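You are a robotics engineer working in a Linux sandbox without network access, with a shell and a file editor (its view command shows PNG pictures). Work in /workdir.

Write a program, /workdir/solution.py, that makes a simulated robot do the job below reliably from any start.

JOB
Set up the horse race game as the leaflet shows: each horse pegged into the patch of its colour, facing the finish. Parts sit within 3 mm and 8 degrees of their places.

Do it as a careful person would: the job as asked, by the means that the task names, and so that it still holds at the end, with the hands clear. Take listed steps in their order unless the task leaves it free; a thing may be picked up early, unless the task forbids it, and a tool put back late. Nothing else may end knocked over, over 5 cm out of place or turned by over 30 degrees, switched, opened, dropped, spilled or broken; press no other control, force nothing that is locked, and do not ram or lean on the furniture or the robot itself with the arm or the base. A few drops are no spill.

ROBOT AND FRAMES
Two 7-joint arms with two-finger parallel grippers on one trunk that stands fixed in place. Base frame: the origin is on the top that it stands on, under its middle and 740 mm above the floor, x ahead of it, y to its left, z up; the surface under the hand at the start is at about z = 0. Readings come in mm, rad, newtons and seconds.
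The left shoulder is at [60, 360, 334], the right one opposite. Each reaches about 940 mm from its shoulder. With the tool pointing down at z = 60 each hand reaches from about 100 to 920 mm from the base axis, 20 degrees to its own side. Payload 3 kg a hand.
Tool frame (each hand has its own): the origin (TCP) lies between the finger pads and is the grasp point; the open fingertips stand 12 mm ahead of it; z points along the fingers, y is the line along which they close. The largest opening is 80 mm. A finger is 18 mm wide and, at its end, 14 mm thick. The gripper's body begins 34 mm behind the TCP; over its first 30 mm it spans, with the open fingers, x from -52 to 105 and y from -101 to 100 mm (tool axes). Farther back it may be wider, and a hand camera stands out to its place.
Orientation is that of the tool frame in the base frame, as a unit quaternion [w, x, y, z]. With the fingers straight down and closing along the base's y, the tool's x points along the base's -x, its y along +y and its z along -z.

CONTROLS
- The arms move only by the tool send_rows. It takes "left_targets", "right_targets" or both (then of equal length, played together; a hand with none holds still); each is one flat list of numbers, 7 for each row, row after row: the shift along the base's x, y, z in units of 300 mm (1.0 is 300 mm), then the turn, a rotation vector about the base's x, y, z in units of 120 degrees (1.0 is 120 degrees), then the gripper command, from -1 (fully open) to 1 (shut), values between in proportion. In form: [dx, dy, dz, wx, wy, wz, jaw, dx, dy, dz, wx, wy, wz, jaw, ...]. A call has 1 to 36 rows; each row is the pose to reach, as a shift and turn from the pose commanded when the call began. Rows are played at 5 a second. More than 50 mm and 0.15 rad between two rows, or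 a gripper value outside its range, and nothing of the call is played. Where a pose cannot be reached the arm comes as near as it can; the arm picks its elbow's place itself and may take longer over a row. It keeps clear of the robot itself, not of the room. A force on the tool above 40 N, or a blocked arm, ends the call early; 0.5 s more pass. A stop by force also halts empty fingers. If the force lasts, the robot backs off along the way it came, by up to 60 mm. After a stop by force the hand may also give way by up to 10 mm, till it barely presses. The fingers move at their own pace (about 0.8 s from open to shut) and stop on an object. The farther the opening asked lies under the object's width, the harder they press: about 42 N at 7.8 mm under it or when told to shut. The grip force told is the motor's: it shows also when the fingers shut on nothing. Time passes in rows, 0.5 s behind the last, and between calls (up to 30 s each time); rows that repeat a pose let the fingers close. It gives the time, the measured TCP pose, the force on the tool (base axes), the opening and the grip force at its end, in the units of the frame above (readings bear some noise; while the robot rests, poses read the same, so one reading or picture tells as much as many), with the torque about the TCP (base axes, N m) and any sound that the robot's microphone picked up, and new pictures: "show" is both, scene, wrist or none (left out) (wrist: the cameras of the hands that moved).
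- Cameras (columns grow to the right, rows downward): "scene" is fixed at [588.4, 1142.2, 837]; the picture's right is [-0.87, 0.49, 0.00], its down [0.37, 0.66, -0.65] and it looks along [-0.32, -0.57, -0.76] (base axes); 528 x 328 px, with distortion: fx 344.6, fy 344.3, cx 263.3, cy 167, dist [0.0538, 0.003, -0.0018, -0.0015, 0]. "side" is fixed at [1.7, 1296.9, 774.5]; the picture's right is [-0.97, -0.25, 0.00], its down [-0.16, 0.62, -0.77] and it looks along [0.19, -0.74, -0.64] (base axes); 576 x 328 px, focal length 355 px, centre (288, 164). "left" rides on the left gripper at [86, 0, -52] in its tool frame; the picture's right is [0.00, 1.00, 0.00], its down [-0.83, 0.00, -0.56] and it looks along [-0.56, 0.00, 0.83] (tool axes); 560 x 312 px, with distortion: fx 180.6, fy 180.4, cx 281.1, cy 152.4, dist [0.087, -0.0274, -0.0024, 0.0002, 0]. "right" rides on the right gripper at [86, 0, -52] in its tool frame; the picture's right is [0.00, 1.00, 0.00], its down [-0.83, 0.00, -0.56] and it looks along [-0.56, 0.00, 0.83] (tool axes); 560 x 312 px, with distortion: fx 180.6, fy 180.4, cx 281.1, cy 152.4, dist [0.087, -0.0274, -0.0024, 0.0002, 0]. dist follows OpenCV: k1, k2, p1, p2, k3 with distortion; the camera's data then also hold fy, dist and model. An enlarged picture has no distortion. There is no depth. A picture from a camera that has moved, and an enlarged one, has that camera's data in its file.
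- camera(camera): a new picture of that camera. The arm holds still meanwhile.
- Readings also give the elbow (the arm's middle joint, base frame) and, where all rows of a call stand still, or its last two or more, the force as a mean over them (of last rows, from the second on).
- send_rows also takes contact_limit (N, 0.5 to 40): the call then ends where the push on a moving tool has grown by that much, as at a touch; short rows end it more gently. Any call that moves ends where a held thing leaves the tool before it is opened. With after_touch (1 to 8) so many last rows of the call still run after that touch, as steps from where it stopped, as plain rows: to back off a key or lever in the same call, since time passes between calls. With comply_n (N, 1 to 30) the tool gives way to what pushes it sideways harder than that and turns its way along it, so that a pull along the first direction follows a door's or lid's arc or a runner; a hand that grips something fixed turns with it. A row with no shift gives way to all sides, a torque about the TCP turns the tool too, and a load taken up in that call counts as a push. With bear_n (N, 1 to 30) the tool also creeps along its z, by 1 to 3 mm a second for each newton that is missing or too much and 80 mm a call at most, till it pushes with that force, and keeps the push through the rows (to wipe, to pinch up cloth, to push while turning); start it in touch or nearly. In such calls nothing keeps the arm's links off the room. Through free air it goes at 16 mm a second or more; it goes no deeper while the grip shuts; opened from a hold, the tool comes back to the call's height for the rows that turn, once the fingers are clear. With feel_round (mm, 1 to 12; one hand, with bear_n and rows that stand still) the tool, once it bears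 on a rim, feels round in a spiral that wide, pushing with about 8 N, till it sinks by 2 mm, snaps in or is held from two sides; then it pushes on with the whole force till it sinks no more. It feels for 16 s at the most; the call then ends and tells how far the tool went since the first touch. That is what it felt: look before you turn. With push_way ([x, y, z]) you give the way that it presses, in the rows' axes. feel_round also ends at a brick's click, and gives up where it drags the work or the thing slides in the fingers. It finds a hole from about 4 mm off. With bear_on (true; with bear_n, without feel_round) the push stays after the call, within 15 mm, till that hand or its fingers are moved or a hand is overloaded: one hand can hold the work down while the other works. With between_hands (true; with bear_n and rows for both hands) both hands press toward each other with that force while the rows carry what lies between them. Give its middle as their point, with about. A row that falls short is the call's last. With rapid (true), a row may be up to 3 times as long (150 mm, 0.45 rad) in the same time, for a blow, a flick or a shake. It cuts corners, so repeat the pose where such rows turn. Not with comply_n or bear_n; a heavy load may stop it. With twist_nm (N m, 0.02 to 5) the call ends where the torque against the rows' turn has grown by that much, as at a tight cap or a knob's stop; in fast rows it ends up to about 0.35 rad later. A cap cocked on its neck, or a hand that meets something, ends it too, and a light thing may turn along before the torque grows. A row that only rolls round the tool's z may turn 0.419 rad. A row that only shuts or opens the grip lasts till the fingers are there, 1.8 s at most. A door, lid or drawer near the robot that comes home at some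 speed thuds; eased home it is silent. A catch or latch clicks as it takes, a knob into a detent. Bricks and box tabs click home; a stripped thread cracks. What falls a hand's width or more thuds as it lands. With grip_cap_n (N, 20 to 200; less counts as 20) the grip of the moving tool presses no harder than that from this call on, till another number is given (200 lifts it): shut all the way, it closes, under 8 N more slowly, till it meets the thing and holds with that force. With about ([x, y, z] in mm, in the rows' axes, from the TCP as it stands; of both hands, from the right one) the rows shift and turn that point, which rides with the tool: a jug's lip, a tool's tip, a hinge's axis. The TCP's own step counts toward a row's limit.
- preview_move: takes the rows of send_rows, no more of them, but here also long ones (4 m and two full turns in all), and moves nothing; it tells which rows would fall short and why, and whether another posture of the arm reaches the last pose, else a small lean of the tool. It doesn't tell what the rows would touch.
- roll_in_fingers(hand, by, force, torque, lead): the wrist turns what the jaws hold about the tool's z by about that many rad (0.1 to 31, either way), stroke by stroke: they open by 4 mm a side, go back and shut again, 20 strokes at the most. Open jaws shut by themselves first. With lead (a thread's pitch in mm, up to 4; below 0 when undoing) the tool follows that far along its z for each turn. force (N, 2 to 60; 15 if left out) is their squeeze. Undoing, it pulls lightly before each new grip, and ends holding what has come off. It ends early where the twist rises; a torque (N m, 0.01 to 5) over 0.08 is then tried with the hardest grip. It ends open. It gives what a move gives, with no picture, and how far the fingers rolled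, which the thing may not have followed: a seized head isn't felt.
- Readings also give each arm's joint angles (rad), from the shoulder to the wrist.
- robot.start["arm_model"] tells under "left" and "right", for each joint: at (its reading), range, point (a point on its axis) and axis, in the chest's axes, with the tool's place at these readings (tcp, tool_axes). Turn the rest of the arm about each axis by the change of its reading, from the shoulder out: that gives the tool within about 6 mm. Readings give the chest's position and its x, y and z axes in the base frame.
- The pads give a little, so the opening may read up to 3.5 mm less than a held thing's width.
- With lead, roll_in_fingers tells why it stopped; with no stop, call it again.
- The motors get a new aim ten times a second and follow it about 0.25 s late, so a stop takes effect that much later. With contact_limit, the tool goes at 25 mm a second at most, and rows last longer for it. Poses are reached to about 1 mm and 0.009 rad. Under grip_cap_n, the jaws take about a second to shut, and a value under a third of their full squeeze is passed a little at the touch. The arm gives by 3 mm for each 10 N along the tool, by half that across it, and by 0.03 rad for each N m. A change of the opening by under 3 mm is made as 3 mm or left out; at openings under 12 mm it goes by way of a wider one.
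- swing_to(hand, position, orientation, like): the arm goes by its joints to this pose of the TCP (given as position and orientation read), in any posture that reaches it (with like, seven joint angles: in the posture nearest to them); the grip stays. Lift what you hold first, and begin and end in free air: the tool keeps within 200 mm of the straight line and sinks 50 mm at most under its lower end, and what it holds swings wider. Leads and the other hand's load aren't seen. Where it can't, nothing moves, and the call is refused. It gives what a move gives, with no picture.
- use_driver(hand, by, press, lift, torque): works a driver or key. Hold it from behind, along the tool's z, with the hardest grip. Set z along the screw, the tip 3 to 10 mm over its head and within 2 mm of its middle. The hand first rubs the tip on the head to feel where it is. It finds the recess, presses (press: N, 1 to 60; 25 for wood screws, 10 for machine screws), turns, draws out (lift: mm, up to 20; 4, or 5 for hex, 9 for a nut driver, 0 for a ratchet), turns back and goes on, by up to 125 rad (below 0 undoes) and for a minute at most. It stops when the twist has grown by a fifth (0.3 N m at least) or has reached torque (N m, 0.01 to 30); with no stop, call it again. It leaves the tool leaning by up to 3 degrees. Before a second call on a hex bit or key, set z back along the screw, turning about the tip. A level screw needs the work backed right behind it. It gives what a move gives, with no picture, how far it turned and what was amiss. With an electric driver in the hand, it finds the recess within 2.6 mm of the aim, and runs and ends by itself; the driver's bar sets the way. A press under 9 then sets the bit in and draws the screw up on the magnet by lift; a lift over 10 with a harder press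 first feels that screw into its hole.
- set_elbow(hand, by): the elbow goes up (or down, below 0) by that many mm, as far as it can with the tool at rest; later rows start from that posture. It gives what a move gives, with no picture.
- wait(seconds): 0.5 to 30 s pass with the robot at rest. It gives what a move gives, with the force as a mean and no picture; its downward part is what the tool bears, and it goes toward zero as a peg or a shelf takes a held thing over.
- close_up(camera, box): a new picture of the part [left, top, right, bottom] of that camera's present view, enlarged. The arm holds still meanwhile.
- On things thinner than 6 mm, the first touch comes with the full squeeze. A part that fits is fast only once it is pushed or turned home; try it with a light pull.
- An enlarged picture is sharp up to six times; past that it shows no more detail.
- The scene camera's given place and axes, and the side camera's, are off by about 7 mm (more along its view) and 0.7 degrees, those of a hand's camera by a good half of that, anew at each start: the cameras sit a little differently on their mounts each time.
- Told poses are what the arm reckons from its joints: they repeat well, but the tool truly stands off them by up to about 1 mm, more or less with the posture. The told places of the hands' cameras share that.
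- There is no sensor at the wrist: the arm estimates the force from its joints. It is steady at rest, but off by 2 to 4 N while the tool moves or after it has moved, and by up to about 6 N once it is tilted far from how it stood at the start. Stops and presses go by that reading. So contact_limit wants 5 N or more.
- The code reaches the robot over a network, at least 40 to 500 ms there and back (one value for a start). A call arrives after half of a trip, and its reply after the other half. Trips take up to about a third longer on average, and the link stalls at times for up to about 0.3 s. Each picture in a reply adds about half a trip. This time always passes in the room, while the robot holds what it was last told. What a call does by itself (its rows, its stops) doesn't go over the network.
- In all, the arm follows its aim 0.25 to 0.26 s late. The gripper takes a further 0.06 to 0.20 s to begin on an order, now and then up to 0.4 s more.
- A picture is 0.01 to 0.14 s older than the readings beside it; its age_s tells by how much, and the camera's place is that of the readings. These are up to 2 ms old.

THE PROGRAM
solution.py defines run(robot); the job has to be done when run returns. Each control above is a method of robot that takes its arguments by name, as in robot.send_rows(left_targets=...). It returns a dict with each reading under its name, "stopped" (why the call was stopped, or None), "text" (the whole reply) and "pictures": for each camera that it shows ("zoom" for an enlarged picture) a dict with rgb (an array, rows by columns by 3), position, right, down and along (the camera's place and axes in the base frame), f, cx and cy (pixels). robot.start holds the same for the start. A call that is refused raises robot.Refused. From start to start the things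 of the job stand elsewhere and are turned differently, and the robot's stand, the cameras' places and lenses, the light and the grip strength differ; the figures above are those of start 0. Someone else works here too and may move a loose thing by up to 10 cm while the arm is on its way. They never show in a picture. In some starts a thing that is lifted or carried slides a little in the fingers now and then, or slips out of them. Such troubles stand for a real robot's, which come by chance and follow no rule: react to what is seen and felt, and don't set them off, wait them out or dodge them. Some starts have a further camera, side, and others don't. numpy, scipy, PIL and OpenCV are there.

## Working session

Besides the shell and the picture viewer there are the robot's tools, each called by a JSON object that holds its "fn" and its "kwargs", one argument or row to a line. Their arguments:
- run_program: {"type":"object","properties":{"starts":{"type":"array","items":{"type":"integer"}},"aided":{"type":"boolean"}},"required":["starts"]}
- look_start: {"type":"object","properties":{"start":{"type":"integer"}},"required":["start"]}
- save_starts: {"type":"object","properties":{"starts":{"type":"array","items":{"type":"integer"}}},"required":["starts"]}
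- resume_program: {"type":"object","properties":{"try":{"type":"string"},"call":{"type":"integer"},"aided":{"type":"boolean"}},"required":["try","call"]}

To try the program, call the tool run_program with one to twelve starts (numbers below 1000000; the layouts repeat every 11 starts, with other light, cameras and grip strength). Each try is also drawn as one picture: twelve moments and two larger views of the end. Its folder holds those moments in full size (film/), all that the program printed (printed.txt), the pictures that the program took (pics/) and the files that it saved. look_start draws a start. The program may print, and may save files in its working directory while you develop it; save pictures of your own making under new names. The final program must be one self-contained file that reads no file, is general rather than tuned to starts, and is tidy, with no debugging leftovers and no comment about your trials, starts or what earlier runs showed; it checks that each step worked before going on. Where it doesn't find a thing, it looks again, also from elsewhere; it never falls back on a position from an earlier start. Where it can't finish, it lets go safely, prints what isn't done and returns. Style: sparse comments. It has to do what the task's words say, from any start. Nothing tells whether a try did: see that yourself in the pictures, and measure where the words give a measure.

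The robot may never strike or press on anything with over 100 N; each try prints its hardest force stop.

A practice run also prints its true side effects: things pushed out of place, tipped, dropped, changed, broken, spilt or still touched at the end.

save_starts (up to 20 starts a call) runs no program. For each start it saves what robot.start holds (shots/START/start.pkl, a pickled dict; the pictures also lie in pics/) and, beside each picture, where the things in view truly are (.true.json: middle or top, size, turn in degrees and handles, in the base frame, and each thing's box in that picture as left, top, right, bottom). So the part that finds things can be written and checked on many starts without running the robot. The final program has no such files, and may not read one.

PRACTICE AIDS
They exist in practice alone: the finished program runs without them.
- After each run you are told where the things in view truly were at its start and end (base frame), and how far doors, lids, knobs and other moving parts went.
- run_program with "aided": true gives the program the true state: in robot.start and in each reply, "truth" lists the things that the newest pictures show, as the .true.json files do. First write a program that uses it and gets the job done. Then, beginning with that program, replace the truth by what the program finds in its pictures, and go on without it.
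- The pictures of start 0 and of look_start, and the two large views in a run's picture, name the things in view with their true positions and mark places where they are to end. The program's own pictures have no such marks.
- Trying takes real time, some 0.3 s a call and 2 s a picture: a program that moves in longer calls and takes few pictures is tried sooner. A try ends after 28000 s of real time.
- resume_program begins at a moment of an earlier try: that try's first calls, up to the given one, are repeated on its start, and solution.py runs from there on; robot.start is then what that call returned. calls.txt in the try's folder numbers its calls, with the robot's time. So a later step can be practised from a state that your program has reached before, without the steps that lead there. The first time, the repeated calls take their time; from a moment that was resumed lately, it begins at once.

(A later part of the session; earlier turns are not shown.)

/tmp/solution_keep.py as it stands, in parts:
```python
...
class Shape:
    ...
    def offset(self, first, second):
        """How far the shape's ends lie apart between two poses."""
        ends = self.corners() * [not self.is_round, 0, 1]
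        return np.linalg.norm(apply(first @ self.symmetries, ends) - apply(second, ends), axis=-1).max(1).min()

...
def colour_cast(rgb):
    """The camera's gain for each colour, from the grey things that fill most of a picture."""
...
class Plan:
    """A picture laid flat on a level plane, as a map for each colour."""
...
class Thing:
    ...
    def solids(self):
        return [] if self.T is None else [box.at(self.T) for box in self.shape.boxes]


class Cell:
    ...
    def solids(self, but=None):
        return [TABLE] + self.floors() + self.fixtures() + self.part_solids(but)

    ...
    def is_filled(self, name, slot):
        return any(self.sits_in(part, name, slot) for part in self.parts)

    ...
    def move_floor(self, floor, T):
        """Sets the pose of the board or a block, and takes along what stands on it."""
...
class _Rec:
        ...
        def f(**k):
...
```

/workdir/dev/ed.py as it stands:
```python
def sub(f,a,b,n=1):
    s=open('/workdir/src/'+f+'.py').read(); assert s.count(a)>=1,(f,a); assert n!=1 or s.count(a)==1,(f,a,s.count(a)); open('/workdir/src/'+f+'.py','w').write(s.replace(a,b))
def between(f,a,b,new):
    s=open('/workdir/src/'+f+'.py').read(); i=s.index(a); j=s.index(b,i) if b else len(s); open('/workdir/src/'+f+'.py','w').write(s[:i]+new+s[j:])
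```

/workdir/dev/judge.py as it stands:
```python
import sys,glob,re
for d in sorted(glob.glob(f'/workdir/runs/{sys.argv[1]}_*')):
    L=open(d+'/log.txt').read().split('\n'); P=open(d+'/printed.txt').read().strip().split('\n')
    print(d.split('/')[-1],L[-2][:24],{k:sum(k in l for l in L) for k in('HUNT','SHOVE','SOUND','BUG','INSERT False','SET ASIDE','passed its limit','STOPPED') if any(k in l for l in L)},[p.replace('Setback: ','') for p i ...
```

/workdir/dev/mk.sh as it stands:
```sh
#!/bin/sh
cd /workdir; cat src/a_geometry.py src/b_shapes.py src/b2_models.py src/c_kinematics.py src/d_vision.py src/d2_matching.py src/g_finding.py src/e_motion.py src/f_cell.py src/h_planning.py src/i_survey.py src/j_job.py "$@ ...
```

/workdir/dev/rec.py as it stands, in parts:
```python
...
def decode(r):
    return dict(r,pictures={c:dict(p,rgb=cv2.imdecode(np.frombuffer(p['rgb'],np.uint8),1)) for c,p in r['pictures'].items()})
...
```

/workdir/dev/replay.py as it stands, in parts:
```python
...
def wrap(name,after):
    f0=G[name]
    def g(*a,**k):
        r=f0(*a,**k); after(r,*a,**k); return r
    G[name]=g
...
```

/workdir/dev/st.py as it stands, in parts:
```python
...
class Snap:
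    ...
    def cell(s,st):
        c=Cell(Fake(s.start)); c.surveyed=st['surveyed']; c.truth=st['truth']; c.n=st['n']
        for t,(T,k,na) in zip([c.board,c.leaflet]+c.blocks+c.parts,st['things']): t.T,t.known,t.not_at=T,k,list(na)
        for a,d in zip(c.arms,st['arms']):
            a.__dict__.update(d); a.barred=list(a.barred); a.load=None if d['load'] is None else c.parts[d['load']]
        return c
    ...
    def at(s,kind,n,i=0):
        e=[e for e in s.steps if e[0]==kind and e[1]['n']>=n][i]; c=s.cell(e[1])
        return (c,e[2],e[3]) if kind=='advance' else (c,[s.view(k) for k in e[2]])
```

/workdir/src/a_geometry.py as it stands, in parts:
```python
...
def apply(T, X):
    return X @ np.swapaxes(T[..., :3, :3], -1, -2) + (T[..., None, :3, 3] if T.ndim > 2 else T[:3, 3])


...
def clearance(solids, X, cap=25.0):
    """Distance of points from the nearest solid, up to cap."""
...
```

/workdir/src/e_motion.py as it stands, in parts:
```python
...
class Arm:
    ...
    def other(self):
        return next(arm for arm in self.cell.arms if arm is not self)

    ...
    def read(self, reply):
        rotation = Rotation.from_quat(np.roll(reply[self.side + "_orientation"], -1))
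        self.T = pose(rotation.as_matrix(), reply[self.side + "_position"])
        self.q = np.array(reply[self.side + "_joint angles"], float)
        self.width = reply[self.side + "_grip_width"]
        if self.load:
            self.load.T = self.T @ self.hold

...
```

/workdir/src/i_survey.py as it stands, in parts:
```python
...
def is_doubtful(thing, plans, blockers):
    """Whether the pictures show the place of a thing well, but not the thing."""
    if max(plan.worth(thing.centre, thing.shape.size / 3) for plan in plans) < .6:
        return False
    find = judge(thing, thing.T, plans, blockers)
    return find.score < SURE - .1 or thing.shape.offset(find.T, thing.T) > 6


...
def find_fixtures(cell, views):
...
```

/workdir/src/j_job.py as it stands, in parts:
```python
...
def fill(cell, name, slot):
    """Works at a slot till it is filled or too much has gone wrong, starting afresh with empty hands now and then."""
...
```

```bash
cd /workdir; sed -n '1,130p' runs/049_start1547/log.txt | grep -v "fit \|gauge\|tumbled\|seat " | cut -c1-200 | sed -n '8,32p;60,200p' | head -70; python3 dev/judge.py 049_start1547 2>/dev/null | cut -c1-300 | head; cp runs/049_start1547/film/00*.png dev/g.png
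```

```text
  68   92.5   19 tour [array([529.4,  84.8, 359.2]), array([332.8, 986.4, 354.9]), array([263.4, 224.5, 354.6]), array([297.2, 275.1, 354.7]), array([264.2, 836.3, 355.6])]
  68   92.5   21    search leaflet [(0.72, 534, 383, 44), (0.72, 533, 383, 44), (0.72, 533, 383, 44), (0.63, 534, 383, 44), (0.36, 555, 392, 44)]
  68   92.5   22    search block [(1.16, 325, 677, 10), (1.16, 325, 677, 10), (1.16, 325, 677, 10), (0.89, 343, 660, 10), (0.49, 356, 108, 10)]
  68   92.5   24    search block [(0.78, 311, 655, 10), (0.78, 339, 105, 10), (0.78, 339, 105, 10), (0.77, 339, 105, 10), (0.66, 365, 675, 10)]
  68   92.5   29    search beam [(0.88, 335, -8, 13), (0.87, 334, -5, 13), (0.57, 307, -5, 13), (0.53, 332, -12, 8), (0.52, 335, -12, 8)]
  68   92.5   32    search post [(0.6, 439, 141, 48), (0.57, 434, 91, 48), (0.53, 461, 68, 8), (0.42, 456, 73, 8), (0.38, 493, 656, 8)]
  68   92.5   34    search cup [(0.82, 524, 99, 12), (0.81, 515, 103, 25), (0.75, 535, 94, 12), (0.66, 525, 98, 25), (0.51, 479, 613, 12)]
  68   92.5   46    search fence [(0.79, 111, 141, 20), (0.55, 286, 112, 20), (0.54, 377, 98, 20), (0.53, 385, -14, 20), (0.52, 287, 101, 10)]
  68   92.5   49    search purple horse [(1.03, 136, 488, 25), (1.02, 136, 488, 25), (0.83, 135, 489, 25), (0.77, 133, 491, 25), (0.29, 166, 461, 25)]
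  68   92.5   54    search orange horse [(0.99, 401, 634, 35), (0.8, 401, 635, 35), (0.72, 399, 641, 45), (0.68, 399, 644, 45)]
  68   92.5   63    search black horse [(0.57, 421, -66, 25), (0.57, 423, -65, 25), (0.57, 420, -115, 25), (0.56, 413, -120, 25), (0.54, 420, -123, 25)]
  68   92.5   66    search red horse [(1.05, 481, 679, 25), (0.73, 481, 679, 25), (0.63, 477, 682, 25), (0.61, 481, 680, 25)]
  68   92.5   68    search blue horse [(1.01, 123, 639, 25), (1.0, 123, 639, 25), (0.84, 123, 638, 25), (0.83, 123, 638, 25)]
  68   92.5   73    search yellow horse [(1.03, 472, 623, 25), (0.82, 472, 625, 25), (0.78, 471, 623, 25), (0.69, 471, 624, 25), (0.51, 502, 108, 25)]
  68   92.5   73 stock; missing ['black horse', 'fence', 'fence', 'fence', 'post', 'post'] True
 113  153.6   76 tour [array([556.8, 519. , 354.8]), array([ 327.6, -187.9,  354.9]), array([327.3, 557.3, 377.2]), array([397.2, 573.9, 354.8]), array([373.3, 523.9, 377.8]), array([197.9, -65.3, 355
 113  153.6   83    search post [(0.51, 441, 140, 48), (0.47, 425, 99, 48), (0.43, 434, 91, 48), (0.38, 299, -38, 8), (0.38, 297, -37, 8)]
 113  153.6   98    search fence [(0.65, 374, 100, 20), (0.61, 375, 107, 20), (0.57, 285, 111, 20), (0.54, 284, 114, 20), (0.45, 250, -22, 5)]
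 113  153.6  106    search black horse [(0.44, 420, -114, 25), (0.43, 422, -113, 25), (0.41, 422, -114, 25), (0.4, 213, -132, 25), (0.37, 420, -116, 25)]
 113  153.6  106 stock; missing ['black horse', 'fence', 'fence', 'post', 'post'] True
 113  153.6  106 ===  yellow horse [-132.   18.    0.]
 113  153.6  107  plan yellow horse [472.2 623.   24.7] 3.2 [l c1.0 tilt15 roll-0 at[10.  0. 24.] w10+14] [l c1.8 tilt15 roll-0 at[10.  0. 24.] w10+7]
 113  153.6  107   pick
 120  195.8  107    closed True 10.0 10
 122  196.9  108  plan yellow horse [472.3 624.2  84.5] 1.8 [l c1.8 tilt15 roll0 at[10. -0. 24.] w11+7]
 222  314.2  229    search fence [(0.75, 283, 113, 20), (0.67, 281, 114, 10), (0.62, 281, 106, 10), (0.6, 236, 117, 20), (0.59, 282, 117, 20)]
 222  314.2  290    search black horse [(0.5, 671, 609, 25), (0.49, 190, 639, 26), (0.46, 191, 641, 26), (0.44, 194, 639, 26), (0.43, 670, 609, 25)]
 222  314.2  316 stock; missing [] True
 222  314.2  316  found black horse [180.8 644.7   7.3] tilt 94 0 
 222  314.2  321  plan black horse [180.8 644.7   7.3] NO WAY
 222  314.2  321 MAKE ROOM black horse [180.8 644.7   7.3]
 222  314.2  323   hindrance []
 222  314.2  334 SHOVE black horse [180.8 644.7   7.3] left tilt 20 [167.4 636.3  26. ] [-52.5  33.    0. ]
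 229  355.0  335    rows l 6 [165.6 639.4  25.6] F [-0.2  0.4  1.4] w 0.0  the force on the tool changed by as much as was a
 230  357.6  335    rows l 4 [135.2 659.1  25.4] F [-1.2 -0.6  5.3] w 0.0  the force on the tool changed by as much as was a
 231  358.9  335   shoved to [150.4 664.4   7.3] 
 231  358.9  335 HUNT black horse
 236  361.4  335 tour [array([327.7, 476.2, 377.8])]
 241  363.6  335 tour [array([390.2, 700.9, 377.1])]
 241  363.6  336    doubtful block
 241  363.6  336    search block [(0.77, 287, 645, 10), (0.77, 287, 645, 10), (0.75, 287, 711, 10), (0.75, 287, 711, 10), (0.74, 342, 700, 10)]
 241  363.6  337    doubtful orange horse
 241  363.6  337    search orange horse []
```

View /workdir/dev/g.png

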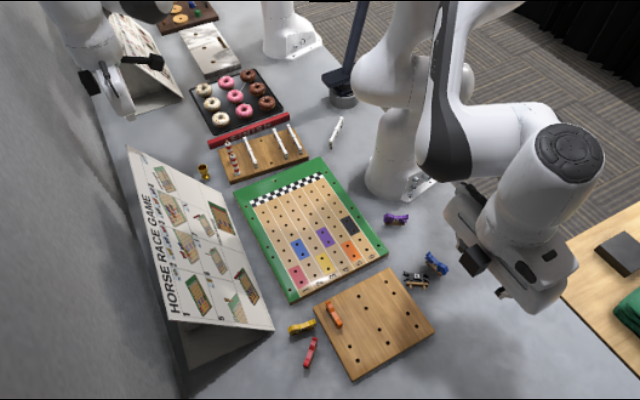

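```bash
cd /workdir; cat src/d2_matching.py | sed -n '1,60p'; sed -n '/^def search/,/^def /p' src/g_finding.py; grep -h "search block" runs/04[6-9]_*/log.txt | awk '{print}' | cut -c30-140 | awk 'NR%1==0' | sed 's/search block//' | awk -F'[(,]' '{print $2}' | sort -n | head -20 | tr '\n' ' '
```

```text
# ---------------------------------------------------------------- finding things by their colours

# Hue and its tolerance in degrees, least and most saturation.
HUES = {"red": (1, 10, .38, 2), "orange": (21.5, 5.5, .56, 2), "wood": (33, 6, .27, .72), "yellow": (43.5, 6, .56, 2),
        "gold": (39, 10, .62, 2), "green": (128, 25, .2, 2), "blue": (222, 16, .33, 2), "purple": (273, 20, .22, 2)}
PLAN_LEVEL, UNSEEN = 20, .25


def disc(radius):
    return cv2.getStructuringElement(cv2.MORPH_ELLIPSE, (2 * int(max(1, round(radius))) + 1,) * 2)


def grain(image, scale):
    """Edges as a field of vectors at twice their angle, so that a dark and a light side count alike."""
    image = image.reshape(*image.shape[:2], -1)
    slope = (np.gradient(image, axis=0) + 1j * np.gradient(image, axis=1)) ** 2
    field = slope.mean(2) / (np.abs(slope).mean(2) + scale ** 2)
    return np.dstack([field.real, field.imag]).astype(np.float32)


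class Plan:
    """A picture laid flat on a level plane, as a map for each colour."""

    def __init__(self, view, lo, hi, step, blockers=(), known=()):
        self.view, self.lo, self.step, self.known, self.maps = view, np.array(lo, float), step, known, {}
        xs, ys = (np.arange(a, b, step) for a, b in zip(lo, hi))
        X = lattice(xs, ys, [PLAN_LEVEL]).reshape(len(xs), len(ys), 3)
        uv = view.project(X)
        self.rgb = view.sample(view.rgb, uv)
        self.hue, self.saturation, self.value = cv2.split(cv2.cvtColor(self.rgb, cv2.COLOR_RGB2HSV))
        ground = view.eye + (X[::2, ::2] - view.eye) * (view.eye[2] - 4) / (view.eye[2] - PLAN_LEVEL)
        self.seen = cv2.resize(view.shows(ground, blockers).astype(np.float32), self.hue.shape[::-1])
        self.grain = grain(view.sample(view.tone, uv), .07) * self.seen[..., None]

    def cells(self, X):
        eye = self.view.eye
        flat = eye + (X - eye) * ((eye[2] - PLAN_LEVEL) / np.maximum(eye[2] - X[..., 2:], 20))
        return np.rint((flat[..., :2] - self.lo) / self.step).astype(int)

    def likeness(self, colour):
        if colour in HUES:
            hue, tolerance, least, most = HUES[colour]
            off = (self.hue - hue + 180) % 360 - 180
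            return (np.exp(-np.abs(off / tolerance) ** 3 / 2) * ramp(self.saturation, least - .1, least + .1)
                    * ramp(self.saturation, most + .08, most - .08) * ramp(self.value, 15, 35))
        level = self.rgb[..., 1].clip(0, 255)
        ground = cv2.medianBlur(level.astype(np.uint8), int(75 / self.step) | 1)
        contrast = (level + 5) / (ground + 5.0)
        return (ramp(contrast, 1.12, 1.45) if colour == "white" else ramp(contrast, .72, .48)) * ramp(self.saturation, .38, .24)

    def map(self, colour):
        """How like the colour each cell is, leaving out what the known things account for."""
        if colour not in self.maps:
            taken = np.zeros(self.hue.shape, np.uint8)
            for thing in self.known:
                cells = self.cells(apply(thing.T, thing.shape.skin[thing.colours == colour]))
                cells = cells[((cells >= 0) & (cells < taken.shape)).all(1)]
                taken[cells[:, 0], cells[:, 1]] = 1
def search(thing, plans, floors=(), blockers=(), spots=5):
    """Where the thing may be, the likeliest place first."""
    shape, tried, rough = thing.shape, [], []
    for plan in plans:
        plan.maps.pop(thing.colour, None)
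    peaks = sorted(((*peak, plan.view.eye) for plan in plans for peak in plan.peaks(thing)), key=lambda peak: -peak[0])
    for strength, spot, eye in peaks:
        is_new = all(np.linalg.norm(spot - other) > max(16, .16 * shape.size) for other in tried)
        if len(tried) < spots and strength > .25 * peaks[0][0] and is_new:
            tried.append(spot)
            rough += match(thing, plans, eye, spot, floors)[:10]
    rough, corners, starts = ranked(rough), shape.corners(), []
    for score, T in rough:
        gaps = [np.abs(apply(T, corners) - apply(other, corners)).max() for other in starts]
        nearby = sum(np.linalg.norm(apply(T - other, shape.centre)) < 30 for other in starts)
        if score > .45 * rough[0][0] and min(gaps, default=99) > 8 and nearby < 4:
            starts.append(T)
    return ranked(judge(thing, T, plans, blockers) for T in starts[:4 + spots])
0.77 0.78 0.81 0.83 0.88 0.9 0.9 0.9 0.92 0.92 0.93 0.93 0.93 0.93 0.95 0.95 0.95 0.97 0.97 0.97 
```

```bash
cd /workdir; cat > /tmp/e.py <<'E'
exec(open('/workdir/dev/ed.py').read())
between('i_survey','''    plans = [Plan(view, (-60, y - 520), (720, y + 600), 4, sheet, [cell.board]) for view in views]
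''','def is_taken','''    for block, other in itertools.permutations(cell.blocks):
        plans = [Plan(view, (-60, y - 520), (720, y + 600), 4, sheet, [cell.board] + [other] * other.known) for view in views]
        if not block.known or is_doubtful(block, plans, blockers):
            finds = [find for find in search(block, plans, blockers=blockers, spots=3)
                     if find.score > .45 and clearance(other.solids(), apply(find.T, block.shape.centre)) > 20]
            if finds:
                cell.move_floor(block, finds[0].T)


''')
E
python3 /tmp/e.py; sed -n '/^def find_fixtures/,/^def is_taken/p' src/i_survey.py; cat > /tmp/l.py <<'E'
exec(open('/workdir/dev/st.py').read())
f0=search; sc=[]
def search(th,*a,**k):
    r=f0(th,*a,**k)
    if th.name=='block': sc.append([round(float(f.score),2) for f in r[:1]])
    return r
for d in sorted(glob.glob('/workdir/runs/04[789]_start*')):
    run=os.path.basename(d); S=Snap(run)
    c,views=S.at('stock',0); sc.clear()
    find_fixtures(c,views)
    c2=S.at('advance',0)[0]
    print(run,[(b.T[:2,3]-c.board.T[:2,3]).round().tolist() if b.known else None for b in c.blocks],sc,[round(b.shape.offset(b.T,o.T),1) if b.known and o.known else None for b,o in zip(c.blocks,c2.blocks)],flush=True)
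E
python3 /tmp/l.py
```

```text
def find_fixtures(cell, views):
    shares = [view.shows(apply(cell.board.T, BOARD.skin[::50])).mean() for view in views]
    if cell.surveyed and max(shares, default=0) > .35:
        confirm_board(cell, views[np.argmax(shares)])
    x, y = cell.board.centre[:2]
    if cell.leaflet.T is None:
        finds = search(cell.leaflet, [Plan(view, (x + 140, y - 400), (720, y + 400), 4) for view in views], spots=3)
        cell.leaflet.T = finds[0].T if finds and finds[0].score > .45 else None
    sheet = cell.leaflet.solids()[:1]
    blockers = sheet + cell.part_solids()
    for block, other in itertools.permutations(cell.blocks):
        plans = [Plan(view, (-60, y - 520), (720, y + 600), 4, sheet, [cell.board] + [other] * other.known) for view in views]
        if not block.known or is_doubtful(block, plans, blockers):
            finds = [find for find in search(block, plans, blockers=blockers, spots=3)
                     if find.score > .45 and clearance(other.solids(), apply(find.T, block.shape.centre)) > 20]
            if finds:
                cell.move_floor(block, finds[0].T)


def is_taken(cell, part, T):
047_start1320 [[6.0, 310.0], [50.0, -267.0]] [[1.14], [1.15]] [np.float64(0.0), np.float64(0.0)]
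047_start1321 [[-35.0, 302.0], [-45.0, -284.0]] [[1.22], [0.83]] [np.float64(0.0), np.float64(0.0)]
047_start1322 [[-11.0, 300.0], [-9.0, -282.0]] [[1.24], [0.97]] [np.float64(0.0), np.float64(0.0)]
047_start1323 [[-8.0, 294.0], [-7.0, -285.0]] [[1.19], [0.95]] [np.float64(0.0), np.float64(0.0)]
047_start1324 [[14.0, 295.0], [16.0, -284.0]] [[1.11], [0.93]] [np.float64(0.0), np.float64(0.0)]
047_start1325 [[-18.0, 298.0], [-17.0, -282.0]] [[1.12], [0.98]] [np.float64(0.0), np.float64(0.0)]
047_start1326 [[-1.0, 308.0], [6.0, -282.0]] [[1.32], [1.07]] [np.float64(0.0), np.float64(0.0)]
047_start1327 [[-11.0, 297.0], [5.0, -274.0]] [[1.04], [0.88]] [np.float64(0.0), np.float64(0.0)]
047_start1328 [[-16.0, 293.0], [-17.0, -285.0]] [[1.25], [1.11]] [np.float64(0.0), np.float64(0.0)]
047_start1329 [[-15.0, 301.0], [-16.0, -276.0]] [[1.13], [1.05]] [np.float64(0.0), np.float64(0.0)]
047_start1330 [[-19.0, 302.0], [7.0, -270.0]] [[1.13], [1.07]] [np.float64(0.0), np.float64(0.0)]
048_start1430 [[3.0, 312.0], [48.0, -266.0]] [[1.15], [1.11]] [np.float64(0.0), np.float64(0.0)]
048_start1431 [[-34.0, 303.0], [-44.0, -284.0]] [[1.25], [0.9]] [np.float64(0.0), np.float64(0.0)]
048_start1432 [[-10.0, 300.0], [-9.0, -282.0]] [[1.23], [0.97]] [np.float64(0.0), np.float64(0.0)]
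048_start1433 [[-8.0, 293.0], [-8.0, -284.0]] [[1.26], [0.93]] [np.float64(0.0), np.float64(0.0)]
048_start1434 [[15.0, 295.0], [16.0, -283.0]] [[1.12], [1.01]] [np.float64(0.0), np.float64(0.0)]
048_start1435 [[-18.0, 298.0], [-18.0, -281.0]] [[1.17], [1.01]] [np.float64(0.0), np.float64(0.0)]
048_start1436 [[-0.0, 307.0], [6.0, -282.0]] [[1.26], [1.06]] [np.float64(0.0), np.float64(0.0)]
048_start1437 [[-10.0, 299.0], [4.0, -274.0]] [[1.14], [0.92]] [np.float64(0.0), np.float64(0.0)]
048_start1438 [[-16.0, 292.0], [-16.0, -286.0]] [[1.25], [1.11]] [np.float64(0.0), np.float64(0.0)]
048_start1439 [[-17.0, 302.0], [-15.0, -276.0]] [[1.17], [1.07]] [np.float64(0.0), np.float64(0.0)]
048_start1440 [[-19.0, 302.0], [7.0, -271.0]] [[1.12], [1.08]] [np.float64(0.0), np.float64(0.0)]
049_start1540 [[8.0, 311.0], [50.0, -267.0]] [[1.16], [1.14]] [np.float64(0.0), np.float64(0.0)]
049_start1541 [[-35.0, 304.0], [-43.0, -284.0]] [[1.26], [0.9]] [np.float64(0.0), np.float64(0.0)]
049_start1542 [[-9.0, 301.0], [-9.0, -282.0]] [[1.21], [0.95]] [np.float64(0.0), np.float64(0.0)]
049_start1543 [[-8.0, 293.0], [-8.0, -284.0]] [[1.24], [0.92]] [np.float64(0.0), np.float64(0.0)]
049_start1544 [[15.0, 296.0], [14.0, -283.0]] [[1.18], [1.03]] [np.float64(0.0), np.float64(0.0)]
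049_start1545 [[-18.0, 296.0], [-15.0, -282.0]] [[1.04], [0.81]] [np.float64(0.0), np.float64(0.0)]
049_start1546 [[-0.0, 307.0], [7.0, -282.0]] [[1.29], [1.05]] [np.float64(0.0), np.float64(0.0)]
049_start1547 [[-9.0, 297.0], [5.0, -275.0]] [[1.16], [0.78]] [np.float64(0.0), np.float64(551.3)]
049_start1548 [[-17.0, 292.0], [-18.0, -285.0]] [[1.24], [1.08]] [np.float64(0.0), np.float64(0.0)]
049_start1549 [[-14.0, 302.0], [-14.0, -276.0]] [[1.22], [1.1]] [np.float64(0.0), np.float64(0.0)]
049_start1550 [[-21.0, 301.0], [7.0, -271.0]] [[1.11], [1.06]] [np.float64(0.0), np.float64(0.0)]
```

```bash
cd /workdir; cp -r src src_bak16; sh dev/mk.sh dev/wrap.py; python3 -c "import ast;ast.parse(open('solution.py').read())"; python3 -m pyflakes solution.py 2>/dev/null | head
```

```text
(no output)
```

{"fn": "run_program", "kwargs": {
  "starts": [1439,1540,1549,1547]
}}

```text
start 1439: the program ran to its end; ended at 919 s after 514 calls; force stops 0; side effects: none; picture: runs/051_start1439/film.png
truly, at the start (base frame, mm): race track board middle [339.0, 478.0, 11.0], turned -93.0 degrees; red horse middle [150.0, 493.0, 25.0], turned 53.0 degrees; blue horse middle [302.0, 939.0, 25.0], turned -119.0 degrees; yellow horse middle [130.0, 827.0, 25.0], turned -157.0 degrees; purple horse middle [93.0, 645.0, 25.0], turned -3.0 degrees; orange horse middle [466.0, 715.0, 25.0], turned 111.0 degrees; black horse middle [554.0, 812.0, 25.0], turned 54.0 degrees; white fence middle [225.0, 202.0, 30.0], turned -90.0 degrees; white fence middle [270.0, 202.0, 30.0], turned -90.0 degrees; white fence middle [566.0, 179.0, 20.0], turned -141.0 degrees; white fence middle [360.0, 202.0, 30.0], turned -90.0 degrees; striped post middle [415.0, 250.0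, 58.0], turned -90.0 degrees; striped post middle [415.0, 202.0, 58.0], turned -90.0 degrees; little gold cup middle [119.0, 229.0, 25.0], turned 120.0 degrees; finish beam middle [389.0, 87.0, 13.0], turned -88.0 degrees; vanilla ring donut middle [399.0, 14.0, 18.0], turned -82.0 degrees
truly, at the end (base frame, mm): race track board middle [339.0, 477.0, 11.0], turned -93.0 degrees; red horse middle [436.0, 604.0, 37.0], turned -93.0 degrees; blue horse middle [397.0, 542.0, 37.0], turned -93.0 degrees; yellow horse middle [364.0, 609.0, 37.0], turned -93.0 degrees; purple horse middle [325.0, 546.0, 37.0], turned -93.0 degrees; orange horse middle [292.0, 612.0, 37.0], turned -93.0 degrees; black horse middle [253.0, 550.0, 37.0], turned -93.0 degrees; white fence middle [223.0, 587.0, 32.0], turned 87.0 degrees; white fence middle [216.0, 459.0, 32.0], turned 87.0 degrees; white fence middle [460.0, 447.0, 32.0], turned 87.0 degrees; white fence middle [466.0, 575.0, 32.0], turned -93.0 degrees; striped post middle [456.0, 355.0, 60.0], turned -93.0 degrees; striped post middle [212.0, 367.0, 60.0], turned -47.0 degrees; little gold cup middle [349.0, 318.0, 37.0], turned 106.0 degrees; finish beam middle [334.0, 362.0, 110.0], turned -93.0 degrees
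Setback: the fence slipped out
Setback: the post slipped out
The game is set up.

start 1540: the program ran to its end; ended at 994 s after 484 calls; force stops 0; side effects: none; picture: runs/051_start1540/film.png
truly, at the start (base frame, mm): race track board middle [319.0, 469.0, 11.0], turned -92.0 degrees; red horse middle [503.0, 848.0, 25.0], turned -177.0 degrees; blue horse middle [320.0, 925.0, 25.0], turned -27.0 degrees; yellow horse middle [109.0, 737.0, 25.0], turned 20.0 degrees; purple horse middle [131.0, 869.0, 25.0], turned -136.0 degrees; orange horse middle [459.0, 687.0, 25.0], turned -16.0 degrees; black horse middle [57.0, 604.0, 25.0], turned -25.0 degrees; white fence middle [112.0, 222.0, 5.0], turned 52.0 degrees; white fence middle [79.0, 110.0, 20.0], turned 110.0 degrees; white fence middle [359.0, 203.0, 30.0], turned -90.0 degrees; white fence middle [122.0, 536.0, 20.0], turned 86.0 degrees; striped post middle [459.0, 251.0, 58.0], turned -90.0 degrees; striped post middle [459.0, 203.0, 58.0], turned -90.0 degrees; little gold cup middle [459.0, 155.0, 35.0], turned -90.0 degrees; finish beam middle [349.0, 103.0, 13.0], turned -95.0 degrees; vanilla ring donut middle [399.0, 14.0, 18.0], turned -82.0 degrees
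truly, at the end (base frame, mm): race track board middle [319.0, 469.0, 11.0], turned -92.0 degrees; red horse middle [414.0, 598.0, 37.0], turned -91.0 degrees; blue horse middle [376.0, 535.0, 37.0], turned -92.0 degrees; yellow horse middle [341.0, 600.0, 37.0], turned -92.0 degrees; purple horse middle [304.0, 537.0, 37.0], turned -92.0 degrees; orange horse middle [270.0, 602.0, 37.0], turned -92.0 degrees; black horse middle [231.0, 540.0, 37.0], turned -92.0 degrees; white fence middle [197.0, 449.0, 32.0], turned -92.0 degrees; white fence middle [201.0, 577.0, 32.0], turned 88.0 degrees; white fence middle [441.0, 441.0, 32.0], turned 88.0 degrees; white fence middle [445.0, 569.0, 32.0], turned -92.0 degrees; striped post middle [438.0, 349.0, 60.0], turned -92.0 degrees; striped post middle [194.0, 356.0, 60.0], turned -3.0 degrees; little gold cup middle [332.0, 311.0, 37.0], turned 103.0 degrees; finish beam middle [316.0, 353.0, 110.0], turned -92.0 degrees
The game is set up.

start 1549: the program ran to its end; ended at 632 s after 407 calls; force stops 0; side effects: none; picture: runs/051_start1549/film.png
truly, at the start (base frame, mm): race track board middle [339.0, 478.0, 11.0], turned -93.0 degrees; red horse middle [150.0, 493.0, 25.0], turned 53.0 degrees; blue horse middle [301.0, 939.0, 25.0], turned -119.0 degrees; yellow horse middle [130.0, 828.0, 25.0], turned -157.0 degrees; purple horse middle [93.0, 645.0, 25.0], turned -3.0 degrees; orange horse middle [466.0, 715.0, 25.0], turned 111.0 degrees; black horse middle [554.0, 812.0, 25.0], turned 54.0 degrees; white fence middle [225.0, 202.0, 30.0], turned -90.0 degrees; white fence middle [270.0, 202.0, 30.0], turned -90.0 degrees; white fence middle [566.0, 179.0, 20.0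], turned -141.0 degrees; white fence middle [360.0, 202.0, 30.0], turned -90.0 degrees; striped post middle [415.0, 250.0, 58.0], turned -90.0 degrees; striped post middle [415.0, 202.0, 58.0], turned -90.0 degrees; little gold cup middle [119.0, 229.0, 25.0], turned 120.0 degrees; finish beam middle [389.0, 87.0, 13.0], turned -88.0 degrees; horse block middle [325.0, 780.0, 10.0], turned -90.0 degrees
truly, at the end (base frame, mm): race track board middle [339.0, 478.0, 11.0], turned -93.0 degrees; red horse middle [435.0, 606.0, 37.0], turned -93.0 degrees; blue horse middle [396.0, 543.0, 37.0], turned -93.0 degrees; yellow horse middle [363.0, 609.0, 37.0], turned -92.0 degrees; purple horse middle [324.0, 547.0, 37.0], turned -93.0 degrees; orange horse middle [290.0, 612.0, 37.0], turned -93.0 degrees; black horse middle [252.0, 550.0, 37.0], turned -93.0 degrees; white fence middle [222.0, 588.0, 32.0], turned 88.0 degrees; white fence middle [215.0, 459.0, 32.0], turned 87.0 degrees; white fence middle [459.0, 449.0, 32.0], turned 87.0 degrees; white fence middle [465.0, 576.0, 32.0], turned -93.0 degrees; striped post middle [455.0, 356.0, 60.0], turned -93.0 degrees; striped post middle [212.0, 368.0, 60.0], turned -4.0 degrees; little gold cup middle [349.0, 319.0, 37.0], turned 102.0 degrees; finish beam middle [334.0, 363.0, 110.0], turned -93.0 degrees
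Setback: the beam was missed
The game is set up.

start 1547: the program ran to its end; ended at 850 s after 524 calls; force stops 0; side effects: none; picture: runs/051_start1547/film.png
truly, at the start (base frame, mm): race track board middle [335.0, 380.0, 11.0], turned -90.0 degrees; red horse middle [480.0, 681.0, 25.0], turned -138.0 degrees; blue horse middle [124.0, 643.0, 25.0], turned 101.0 degrees; yellow horse middle [471.0, 625.0, 25.0], turned -10.0 degrees; purple horse middle [135.0, 491.0, 25.0], turned -30.0 degrees; orange horse middle [400.0, 637.0, 35.0], turned -90.0 degrees; black horse middle [178.0, 647.0, 6.0], turned 148.0 degrees; white fence middle [240.0, 117.0, 30.0], turned -96.0 degrees; white fence middle [285.0, 112.0, 30.0], turned -96.0 degrees; white fence middle [111.0, 142.0, 20.0], turned 42.0 degrees; white fence middle [375.0, 103.0, 30.0], turned -96.0 degrees; striped post middle [434.0, 146.0, 58.0], turned -96.0 degrees; striped post middle [430.0, 98.0, 58.0], turned -96.0 degrees; little gold cup middle [516.0, 105.0, 25.0], turned 85.0 degrees; finish beam middle [335.0, -4.0, 13.0], turned -90.0 degrees; horse block middle [325.0, 680.0, 10.0], turned -90.0 degrees
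truly, at the end (base frame, mm): race track board middle [335.0, 380.0, 11.0], turned -90.0 degrees; red horse middle [425.0, 512.0, 37.0], turned -90.0 degrees; blue horse middle [389.0, 448.0, 37.0], turned -90.0 degrees; yellow horse middle [353.0, 512.0, 37.0], turned -90.0 degrees; purple horse middle [317.0, 448.0, 37.0], turned -90.0 degrees; orange horse middle [281.0, 513.0, 37.0], turned -90.0 degrees; black horse middle [245.0, 448.0, 37.0], turned -89.0 degrees; white fence middle [213.0, 484.0, 32.0], turned 90.0 degrees; white fence middle [457.0, 356.0, 32.0], turned -90.0 degrees; white fence middle [213.0, 356.0, 32.0], turned 90.0 degrees; white fence middle [457.0, 484.0, 32.0], turned 90.0 degrees; striped post middle [457.0, 264.0, 60.0], turned 70.0 degrees; striped post middle [213.0, 264.0, 60.0], turned -49.0 degrees; little gold cup middle [353.0, 222.0, 37.0], turned 175.0 degrees; finish beam middle [334.0, 264.0, 110.0], turned -90.0 degrees
The game is set up.
```

```bash
cd /workdir; for s in 1439 1549; do grep -n "cup\|HALT\|REFUSED" runs/051_start$s/log.txt | grep -v "search\|tumbled\|seat " | cut -c1-220 | head -20; echo; done
```

```text
85: 182  303.9   99   REFUSED swing_to left [251.7 550.6 103.1] it found no way there; nothing moved
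151: 245  406.6  115   REFUSED swing_to left [452.5 357.5 289.9] it found no way there; nothing moved
152: 248  411.6  116   REFUSED swing_to left [427.3 340.1 157.2] it found no way there; nothing moved
153: 251  414.7  116   REFUSED swing_to left [459.7 549.7 111.4] it found no way there; nothing moved
187: 279  475.1  129 HALT in place the fence slipped out
264: 359  638.5  171   REFUSED swing_to left [340.3 529.1 270.9] it found no way there; nothing moved
265: 362  645.8  171   REFUSED swing_to left [216.5 485.8 114.7] it found no way there; nothing moved
266: 366  650.0  171   REFUSED swing_to left [216.5 485.8 114.7] it found no way there; nothing moved
281: 387  671.5  174 ===  cup [158.  18.   0.]
282: 387  671.5  176  plan cup [119.5 229.   25. ] 1.5 [r c0.8 tilt30 roll0 at[-0.  0. 32.] w26+14] [r c0.6 tilt30 roll0 at[-0.  0. 32.] w26+7]
284: 396  691.0  177     fit inspect cup 0.61 [-0.9  0.4 -0.3 -0.1 -0.   0. ] yaw 0.0 tilt 0.1 
287: 400  697.5  177  plan cup [118.3 228.7  85.1] 0.6 [r c0.6 tilt30 roll1 at[ 1.  0. 31.] w26+7]
321: 414  731.5  182 ===  cup [158.  18.   0.]
343: 439  780.8  197 HALT in pick the post slipped out

80: 142  224.6   74   REFUSED swing_to left [253.3 549.9 104. ] it found no way there; nothing moved
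99: 165  269.4   77   REFUSED swing_to left [291.7 612.5 104. ] it found no way there; nothing moved
147: 208  333.9   91   REFUSED swing_to left [453.2 357.7 289.7] it found no way there; nothing moved
148: 211  338.1   92   REFUSED swing_to left [427.7 340.  158.2] it found no way there; nothing moved
149: 214  340.9   92   REFUSED swing_to left [460.6 551.2 111.5] it found no way there; nothing moved
201: 276  436.1  108   REFUSED swing_to left [340.6 531.5 269.9] it found no way there; nothing moved
202: 279  442.8  108   REFUSED swing_to left [218.  487.4 114.3] it found no way there; nothing moved
203: 283  446.6  108   REFUSED swing_to left [218.  487.4 114.3] it found no way there; nothing moved
212: 294  458.8  109 ===  cup [158.  18.   0.]
213: 294  458.8  111  plan cup [118.8 227.9  25. ] 1.4 [r c0.8 tilt30 roll-0 at[-0.  0. 32.] w26+14] [r c0.6 tilt30 roll0 at[-0.  0. 32.] w26+7]
215: 303  475.9  113     fit inspect cup 0.60 [ 0.4  1.2 -0.4 -0.1 -0.1  0. ] yaw 0.0 tilt 0.1 
218: 307  481.6  113  plan cup [119.6 229.   84.9] 0.6 [r c0.6 tilt30 roll0 at[-0. -0. 31.] w26+7]
252: 320  494.8  116 ===  cup [158.  18.   0.]
291: 369  577.9  135 HALT in pick the beam was missed
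```

```bash
cd /workdir; cp solution.py /tmp/solution_keep.py; cat > solution.py <<'E'
def run(robot):
    def cup(r): return [(t['centre'],t.get('tilt')) for t in r.get('truth',[]) if 'cup' in t['name']]
    print(cup(robot.camera(camera='scene')))
    for i in range(5):
        r=robot.send_rows(right_targets=[0,0,-11/300,0,0,0,0.02,0,0,-22/300,0,0,0,0.02])
        print(r['right_position'],r['right_force'],r['stopped'],cup(robot.camera(camera='scene')),cup(robot.camera(camera='right')))
E
sed -n 376,379p runs/048_start1439/calls.txt
```

```text
376 697.9 s swing_to
377 699.4 s swing_to
378 699.7 s preview_move
379 700.0 s close_up
```

{"fn": "resume_program", "kwargs": {
  "try": "048_start1439",
  "call": 377,
  "aided": true
}}

```text
start 1439: the program ran to its end; ended at 700 s after 16 calls; force stops 1, the hardest at 60 N; side effects: none; picture: runs/052_start1439/film.png
truly, at the start (base frame, mm): race track board middle [339.0, 478.0, 11.0], turned -93.0 degrees; red horse middle [150.0, 493.0, 25.0], turned 53.0 degrees; blue horse middle [302.0, 939.0, 25.0], turned -119.0 degrees; yellow horse middle [130.0, 827.0, 25.0], turned -157.0 degrees; purple horse middle [93.0, 645.0, 25.0], turned -3.0 degrees; orange horse middle [466.0, 715.0, 25.0], turned 111.0 degrees; black horse middle [554.0, 812.0, 25.0], turned 54.0 degrees; white fence middle [225.0, 202.0, 30.0], turned -90.0 degrees; white fence middle [270.0, 202.0, 30.0], turned -90.0 degrees; white fence middle [566.0, 179.0, 20.0], turned -141.0 degrees; white fence middle [360.0, 202.0, 30.0], turned -90.0 degrees; striped post middle [415.0, 250.0, 58.0], turned -90.0 degrees; striped post middle [415.0, 202.0, 58.0], turned -90.0 degrees; little gold cup middle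 [119.0, 229.0, 25.0], turned 120.0 degrees; finish beam middle [389.0, 87.0, 13.0], turned -88.0 degrees; vanilla ring donut middle [399.0, 14.0, 18.0], turned -82.0 degrees
truly, at the end (base frame, mm): race track board middle [338.0, 476.0, 11.0], turned -93.0 degrees; red horse middle [434.0, 604.0, 37.0], turned -92.0 degrees; blue horse middle [396.0, 542.0, 37.0], turned -93.0 degrees; yellow horse middle [362.0, 607.0, 37.0], turned -93.0 degrees; purple horse middle [324.0, 545.0, 37.0], turned -92.0 degrees; orange horse middle [291.0, 611.0, 37.0], turned -93.0 degrees; black horse middle [252.0, 549.0, 37.0], turned -93.0 degrees; white fence middle [221.0, 586.0, 32.0], turned 87.0 degrees; white fence middle [270.0, 203.0, 30.0], turned -90.0 degrees; white fence middle [459.0, 447.0, 32.0], turned 87.0 degrees; white fence middle [465.0, 575.0, 32.0], turned -93.0 degrees; striped post middle [415.0, 250.0, 58.0], turned -90.0 degrees; striped post middle [415.0, 202.0, 58.0], turned -90.0 degrees; little gold cup middle [47.0, 232.0, 12.0], turned 89.0 degrees; finish beam middle [389.0, 87.0, 13.0], turned -88.0 degrees; fence block middle [325.0, 202.0, 10.0], turned -90.0 degrees
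[([47.0, 232.0, 12.0], 87)]
[118.5, 228.8, 79.3] [-0.5, 1.1, 0.2] None [([47.0, 232.0, 12.0], 87)] [([47.0, 232.0, 12.0], 87)]
[119.2, 229.1, 58.3] [-0.3, 0.3, 0.2] None [([47.0, 232.0, 12.0], 87)] [([47.0, 232.0, 12.0], 87)]
[119.2, 229.2, 35.5] [-0.9, 0.4, 0.1] None [([47.0, 232.0, 12.0], 87)] [([47.0, 232.0, 12.0], 87)]
[119.2, 228.8, 14.9] [-0.9, 0.9, 3.4] None [([47.0, 232.0, 12.0], 87)] [([47.0, 232.0, 12.0], 87)]
[120.1, 228.9, 15.1] [-1.5, -0.6, 2.4] stopped in row 2 (right hand): the force on the tool passed its limit at 60 N (the readings are from after the stop); the commanded pose is now the measured one [([47.0, 232.0, 12.0], 87)] [([47.0, 232.0, 12.0], 87)]
```

{"fn": "resume_program", "kwargs": {
  "try": "048_start1439",
  "call": 376,
  "aided": true
}}

```text
start 1439: the program ran to its end; ended at 701 s after 16 calls; force stops 0; side effects: none; picture: runs/053_start1439/film.png
truly, at the start (base frame, mm): race track board middle [339.0, 478.0, 11.0], turned -93.0 degrees; red horse middle [150.0, 493.0, 25.0], turned 53.0 degrees; blue horse middle [302.0, 939.0, 25.0], turned -119.0 degrees; yellow horse middle [130.0, 827.0, 25.0], turned -157.0 degrees; purple horse middle [93.0, 645.0, 25.0], turned -3.0 degrees; orange horse middle [466.0, 715.0, 25.0], turned 111.0 degrees; black horse middle [554.0, 812.0, 25.0], turned 54.0 degrees; white fence middle [225.0, 202.0, 30.0], turned -90.0 degrees; white fence middle [270.0, 202.0, 30.0], turned -90.0 degrees; white fence middle [566.0, 179.0, 20.0], turned -141.0 degrees; white fence middle [360.0, 202.0, 30.0], turned -90.0 degrees; striped post middle [415.0, 250.0, 58.0], turned -90.0 degrees; striped post middle [415.0, 202.0, 58.0], turned -90.0 degrees; little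 gold cup middle [119.0, 229.0, 25.0], turned 120.0 degrees; finish beam middle [389.0, 87.0, 13.0], turned -88.0 degrees; vanilla ring donut middle [399.0, 14.0, 18.0], turned -82.0 degrees
truly, at the end (base frame, mm): race track board middle [338.0, 476.0, 11.0], turned -93.0 degrees; red horse middle [434.0, 604.0, 37.0], turned -92.0 degrees; blue horse middle [396.0, 542.0, 37.0], turned -93.0 degrees; yellow horse middle [362.0, 607.0, 37.0], turned -93.0 degrees; purple horse middle [324.0, 545.0, 37.0], turned -92.0 degrees; orange horse middle [291.0, 611.0, 37.0], turned -93.0 degrees; black horse middle [252.0, 549.0, 37.0], turned -93.0 degrees; white fence middle [221.0, 586.0, 32.0], turned 87.0 degrees; white fence middle [253.0, 915.0, 5.0], turned -141.0 degrees; white fence middle [459.0, 447.0, 32.0], turned 87.0 degrees; white fence middle [465.0, 575.0, 32.0], turned -93.0 degrees; striped post middle [415.0, 250.0, 58.0], turned -90.0 degrees; striped post middle [415.0, 202.0, 58.0], turned -90.0 degrees; little gold cup middle [47.0, 232.0, 12.0], turned 89.0 degrees; finish beam middle [389.0, 87.0, 13.0], turned -88.0 degrees; fence block middle [325.0, 202.0, 10.0], turned -90.0 degrees
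[([119.0, 229.0, 25.0], 0)]
[118.4, 229.6, 190.6] [-0.7, 1.3, -0.6] None [([119.0, 229.0, 25.0], 0)] [([119.0, 229.0, 25.0], 0)]
[118.3, 229.6, 168.1] [-0.6, 0.4, 0.5] None [([119.0, 229.0, 25.0], 0)] [([119.0, 229.0, 25.0], 0)]
[118.9, 229.7, 146.2] [-0.5, 1.4, -0.2] None [([119.0, 229.0, 25.0], 0)] [([119.0, 229.0, 25.0], 0)]
[118.9, 229.5, 124.7] [-0.9, 0.7, 0.6] None [([119.0, 229.0, 25.0], 0)] [([119.0, 229.0, 25.0], 0)]
[118.5, 228.9, 102.6] [-0.6, 0.3, 0.3] None [([47.0, 232.0, 12.0], 87)] [([47.0, 232.0, 12.0], 87)]
```

```bash
cd /workdir; cat > dev/mkresume.py <<'E'
# usage: mkresume.py RUN N  -> solution.py that restores the cell as it was at the first advance after log call N and fills that slot
exec(open('/workdir/dev/st.py').read())
import base64,subprocess
S=Snap(sys.argv[1]); e=[e for e in S.steps if e[0]=='advance' and e[1]['n']>=int(sys.argv[2])][0]; st=e[1]
for d in st['arms']: d['barred']=[]
start={k:v for k,v in S.start.items() if k not in('pictures','truth')}
casts={s:colour_cast(S.start['pictures'][s]['rgb']) for s in('left','right')}
blob=base64.b64encode(pickle.dumps((st,start,casts,e[2],e[3]))).decode()
open('/tmp/res.py','w').write(f'''
import base64
_st,_start,_casts,_name,_slot=pickle.loads(base64.b64decode("{blob}"))
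def _run(R):
    pics={{c:R.robot.camera(camera=c)['pictures'][c] for c in('scene','left','right')}}
    R.start={{**_start,**R.robot.wait(seconds=.5),'pictures':pics}}
    c=Cell(R); c.surveyed=True
    for t,(T,k,na) in zip([c.board,c.leaflet]+c.blocks+c.parts,_st['things']): t.T,t.known,t.not_at=T,k,list(na)
    for a,d in zip(c.arms,_st['arms']): a.mount,a.rest,a.reluctance,a.cast=d['mount'],d['rest'],d['reluctance'],_casts[a.side]
    fill(c,_name,_slot)
    print(_name,c.is_filled(_name,_slot))
''')
subprocess.run('sh dev/mk.sh dev/wrap.py /tmp/res.py',shell=True,cwd='/workdir'); print(st['n'],e[2])
E
python3 dev/mkresume.py 048_start1439 370; wc solution.py
```

```text
372 cup
  2537  16546 143160 solution.py
```

{"fn": "resume_program", "kwargs": {
  "try": "048_start1439",
  "call": 376
}}

```text
start 1439: the program ran to its end; ended at 931 s after 83 calls; force stops 0; side effects: none; picture: runs/054_start1439/film.png
truly, at the start (base frame, mm): race track board middle [339.0, 478.0, 11.0], turned -93.0 degrees; red horse middle [150.0, 493.0, 25.0], turned 53.0 degrees; blue horse middle [302.0, 939.0, 25.0], turned -119.0 degrees; yellow horse middle [130.0, 827.0, 25.0], turned -157.0 degrees; purple horse middle [93.0, 645.0, 25.0], turned -3.0 degrees; orange horse middle [466.0, 715.0, 25.0], turned 111.0 degrees; black horse middle [554.0, 812.0, 25.0], turned 54.0 degrees; white fence middle [225.0, 202.0, 30.0], turned -90.0 degrees; white fence middle [270.0, 202.0, 30.0], turned -90.0 degrees; white fence middle [566.0, 179.0, 20.0], turned -141.0 degrees; white fence middle [360.0, 202.0, 30.0], turned -90.0 degrees; striped post middle [415.0, 250.0, 58.0], turned -90.0 degrees; striped post middle [415.0, 202.0, 58.0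], turned -90.0 degrees; little gold cup middle [119.0, 229.0, 25.0], turned 120.0 degrees; finish beam middle [389.0, 87.0, 13.0], turned -88.0 degrees; vanilla ring donut middle [399.0, 14.0, 18.0], turned -82.0 degrees
truly, at the end (base frame, mm): race track board middle [338.0, 476.0, 11.0], turned -93.0 degrees; red horse middle [434.0, 604.0, 37.0], turned -92.0 degrees; blue horse middle [396.0, 542.0, 37.0], turned -93.0 degrees; yellow horse middle [362.0, 607.0, 37.0], turned -93.0 degrees; purple horse middle [324.0, 545.0, 37.0], turned -92.0 degrees; orange horse middle [291.0, 611.0, 37.0], turned -93.0 degrees; black horse middle [252.0, 549.0, 37.0], turned -93.0 degrees; white fence middle [221.0, 586.0, 32.0], turned 87.0 degrees; white fence middle [253.0, 915.0, 5.0], turned -141.0 degrees; white fence middle [459.0, 447.0, 32.0], turned 87.0 degrees; white fence middle [465.0, 575.0, 32.0], turned -93.0 degrees; striped post middle [415.0, 250.0, 58.0], turned -90.0 degrees; striped post middle [415.0, 202.0, 58.0], turned -90.0 degrees; little gold cup middle [137.0, 307.0, 11.0], turned 165.0 degrees; finish beam middle [389.0, 87.0, 13.0], turned -88.0 degrees; strawberry ring donut middle [320.0, 14.0, 18.0], turned -129.0 degrees
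Setback: the right arm has no way there
Setback: there is no way to bring the cup to its place
Setback: there is no way to bring the cup to its place
Setback: there is no way to bring the cup to its place
cup False
```

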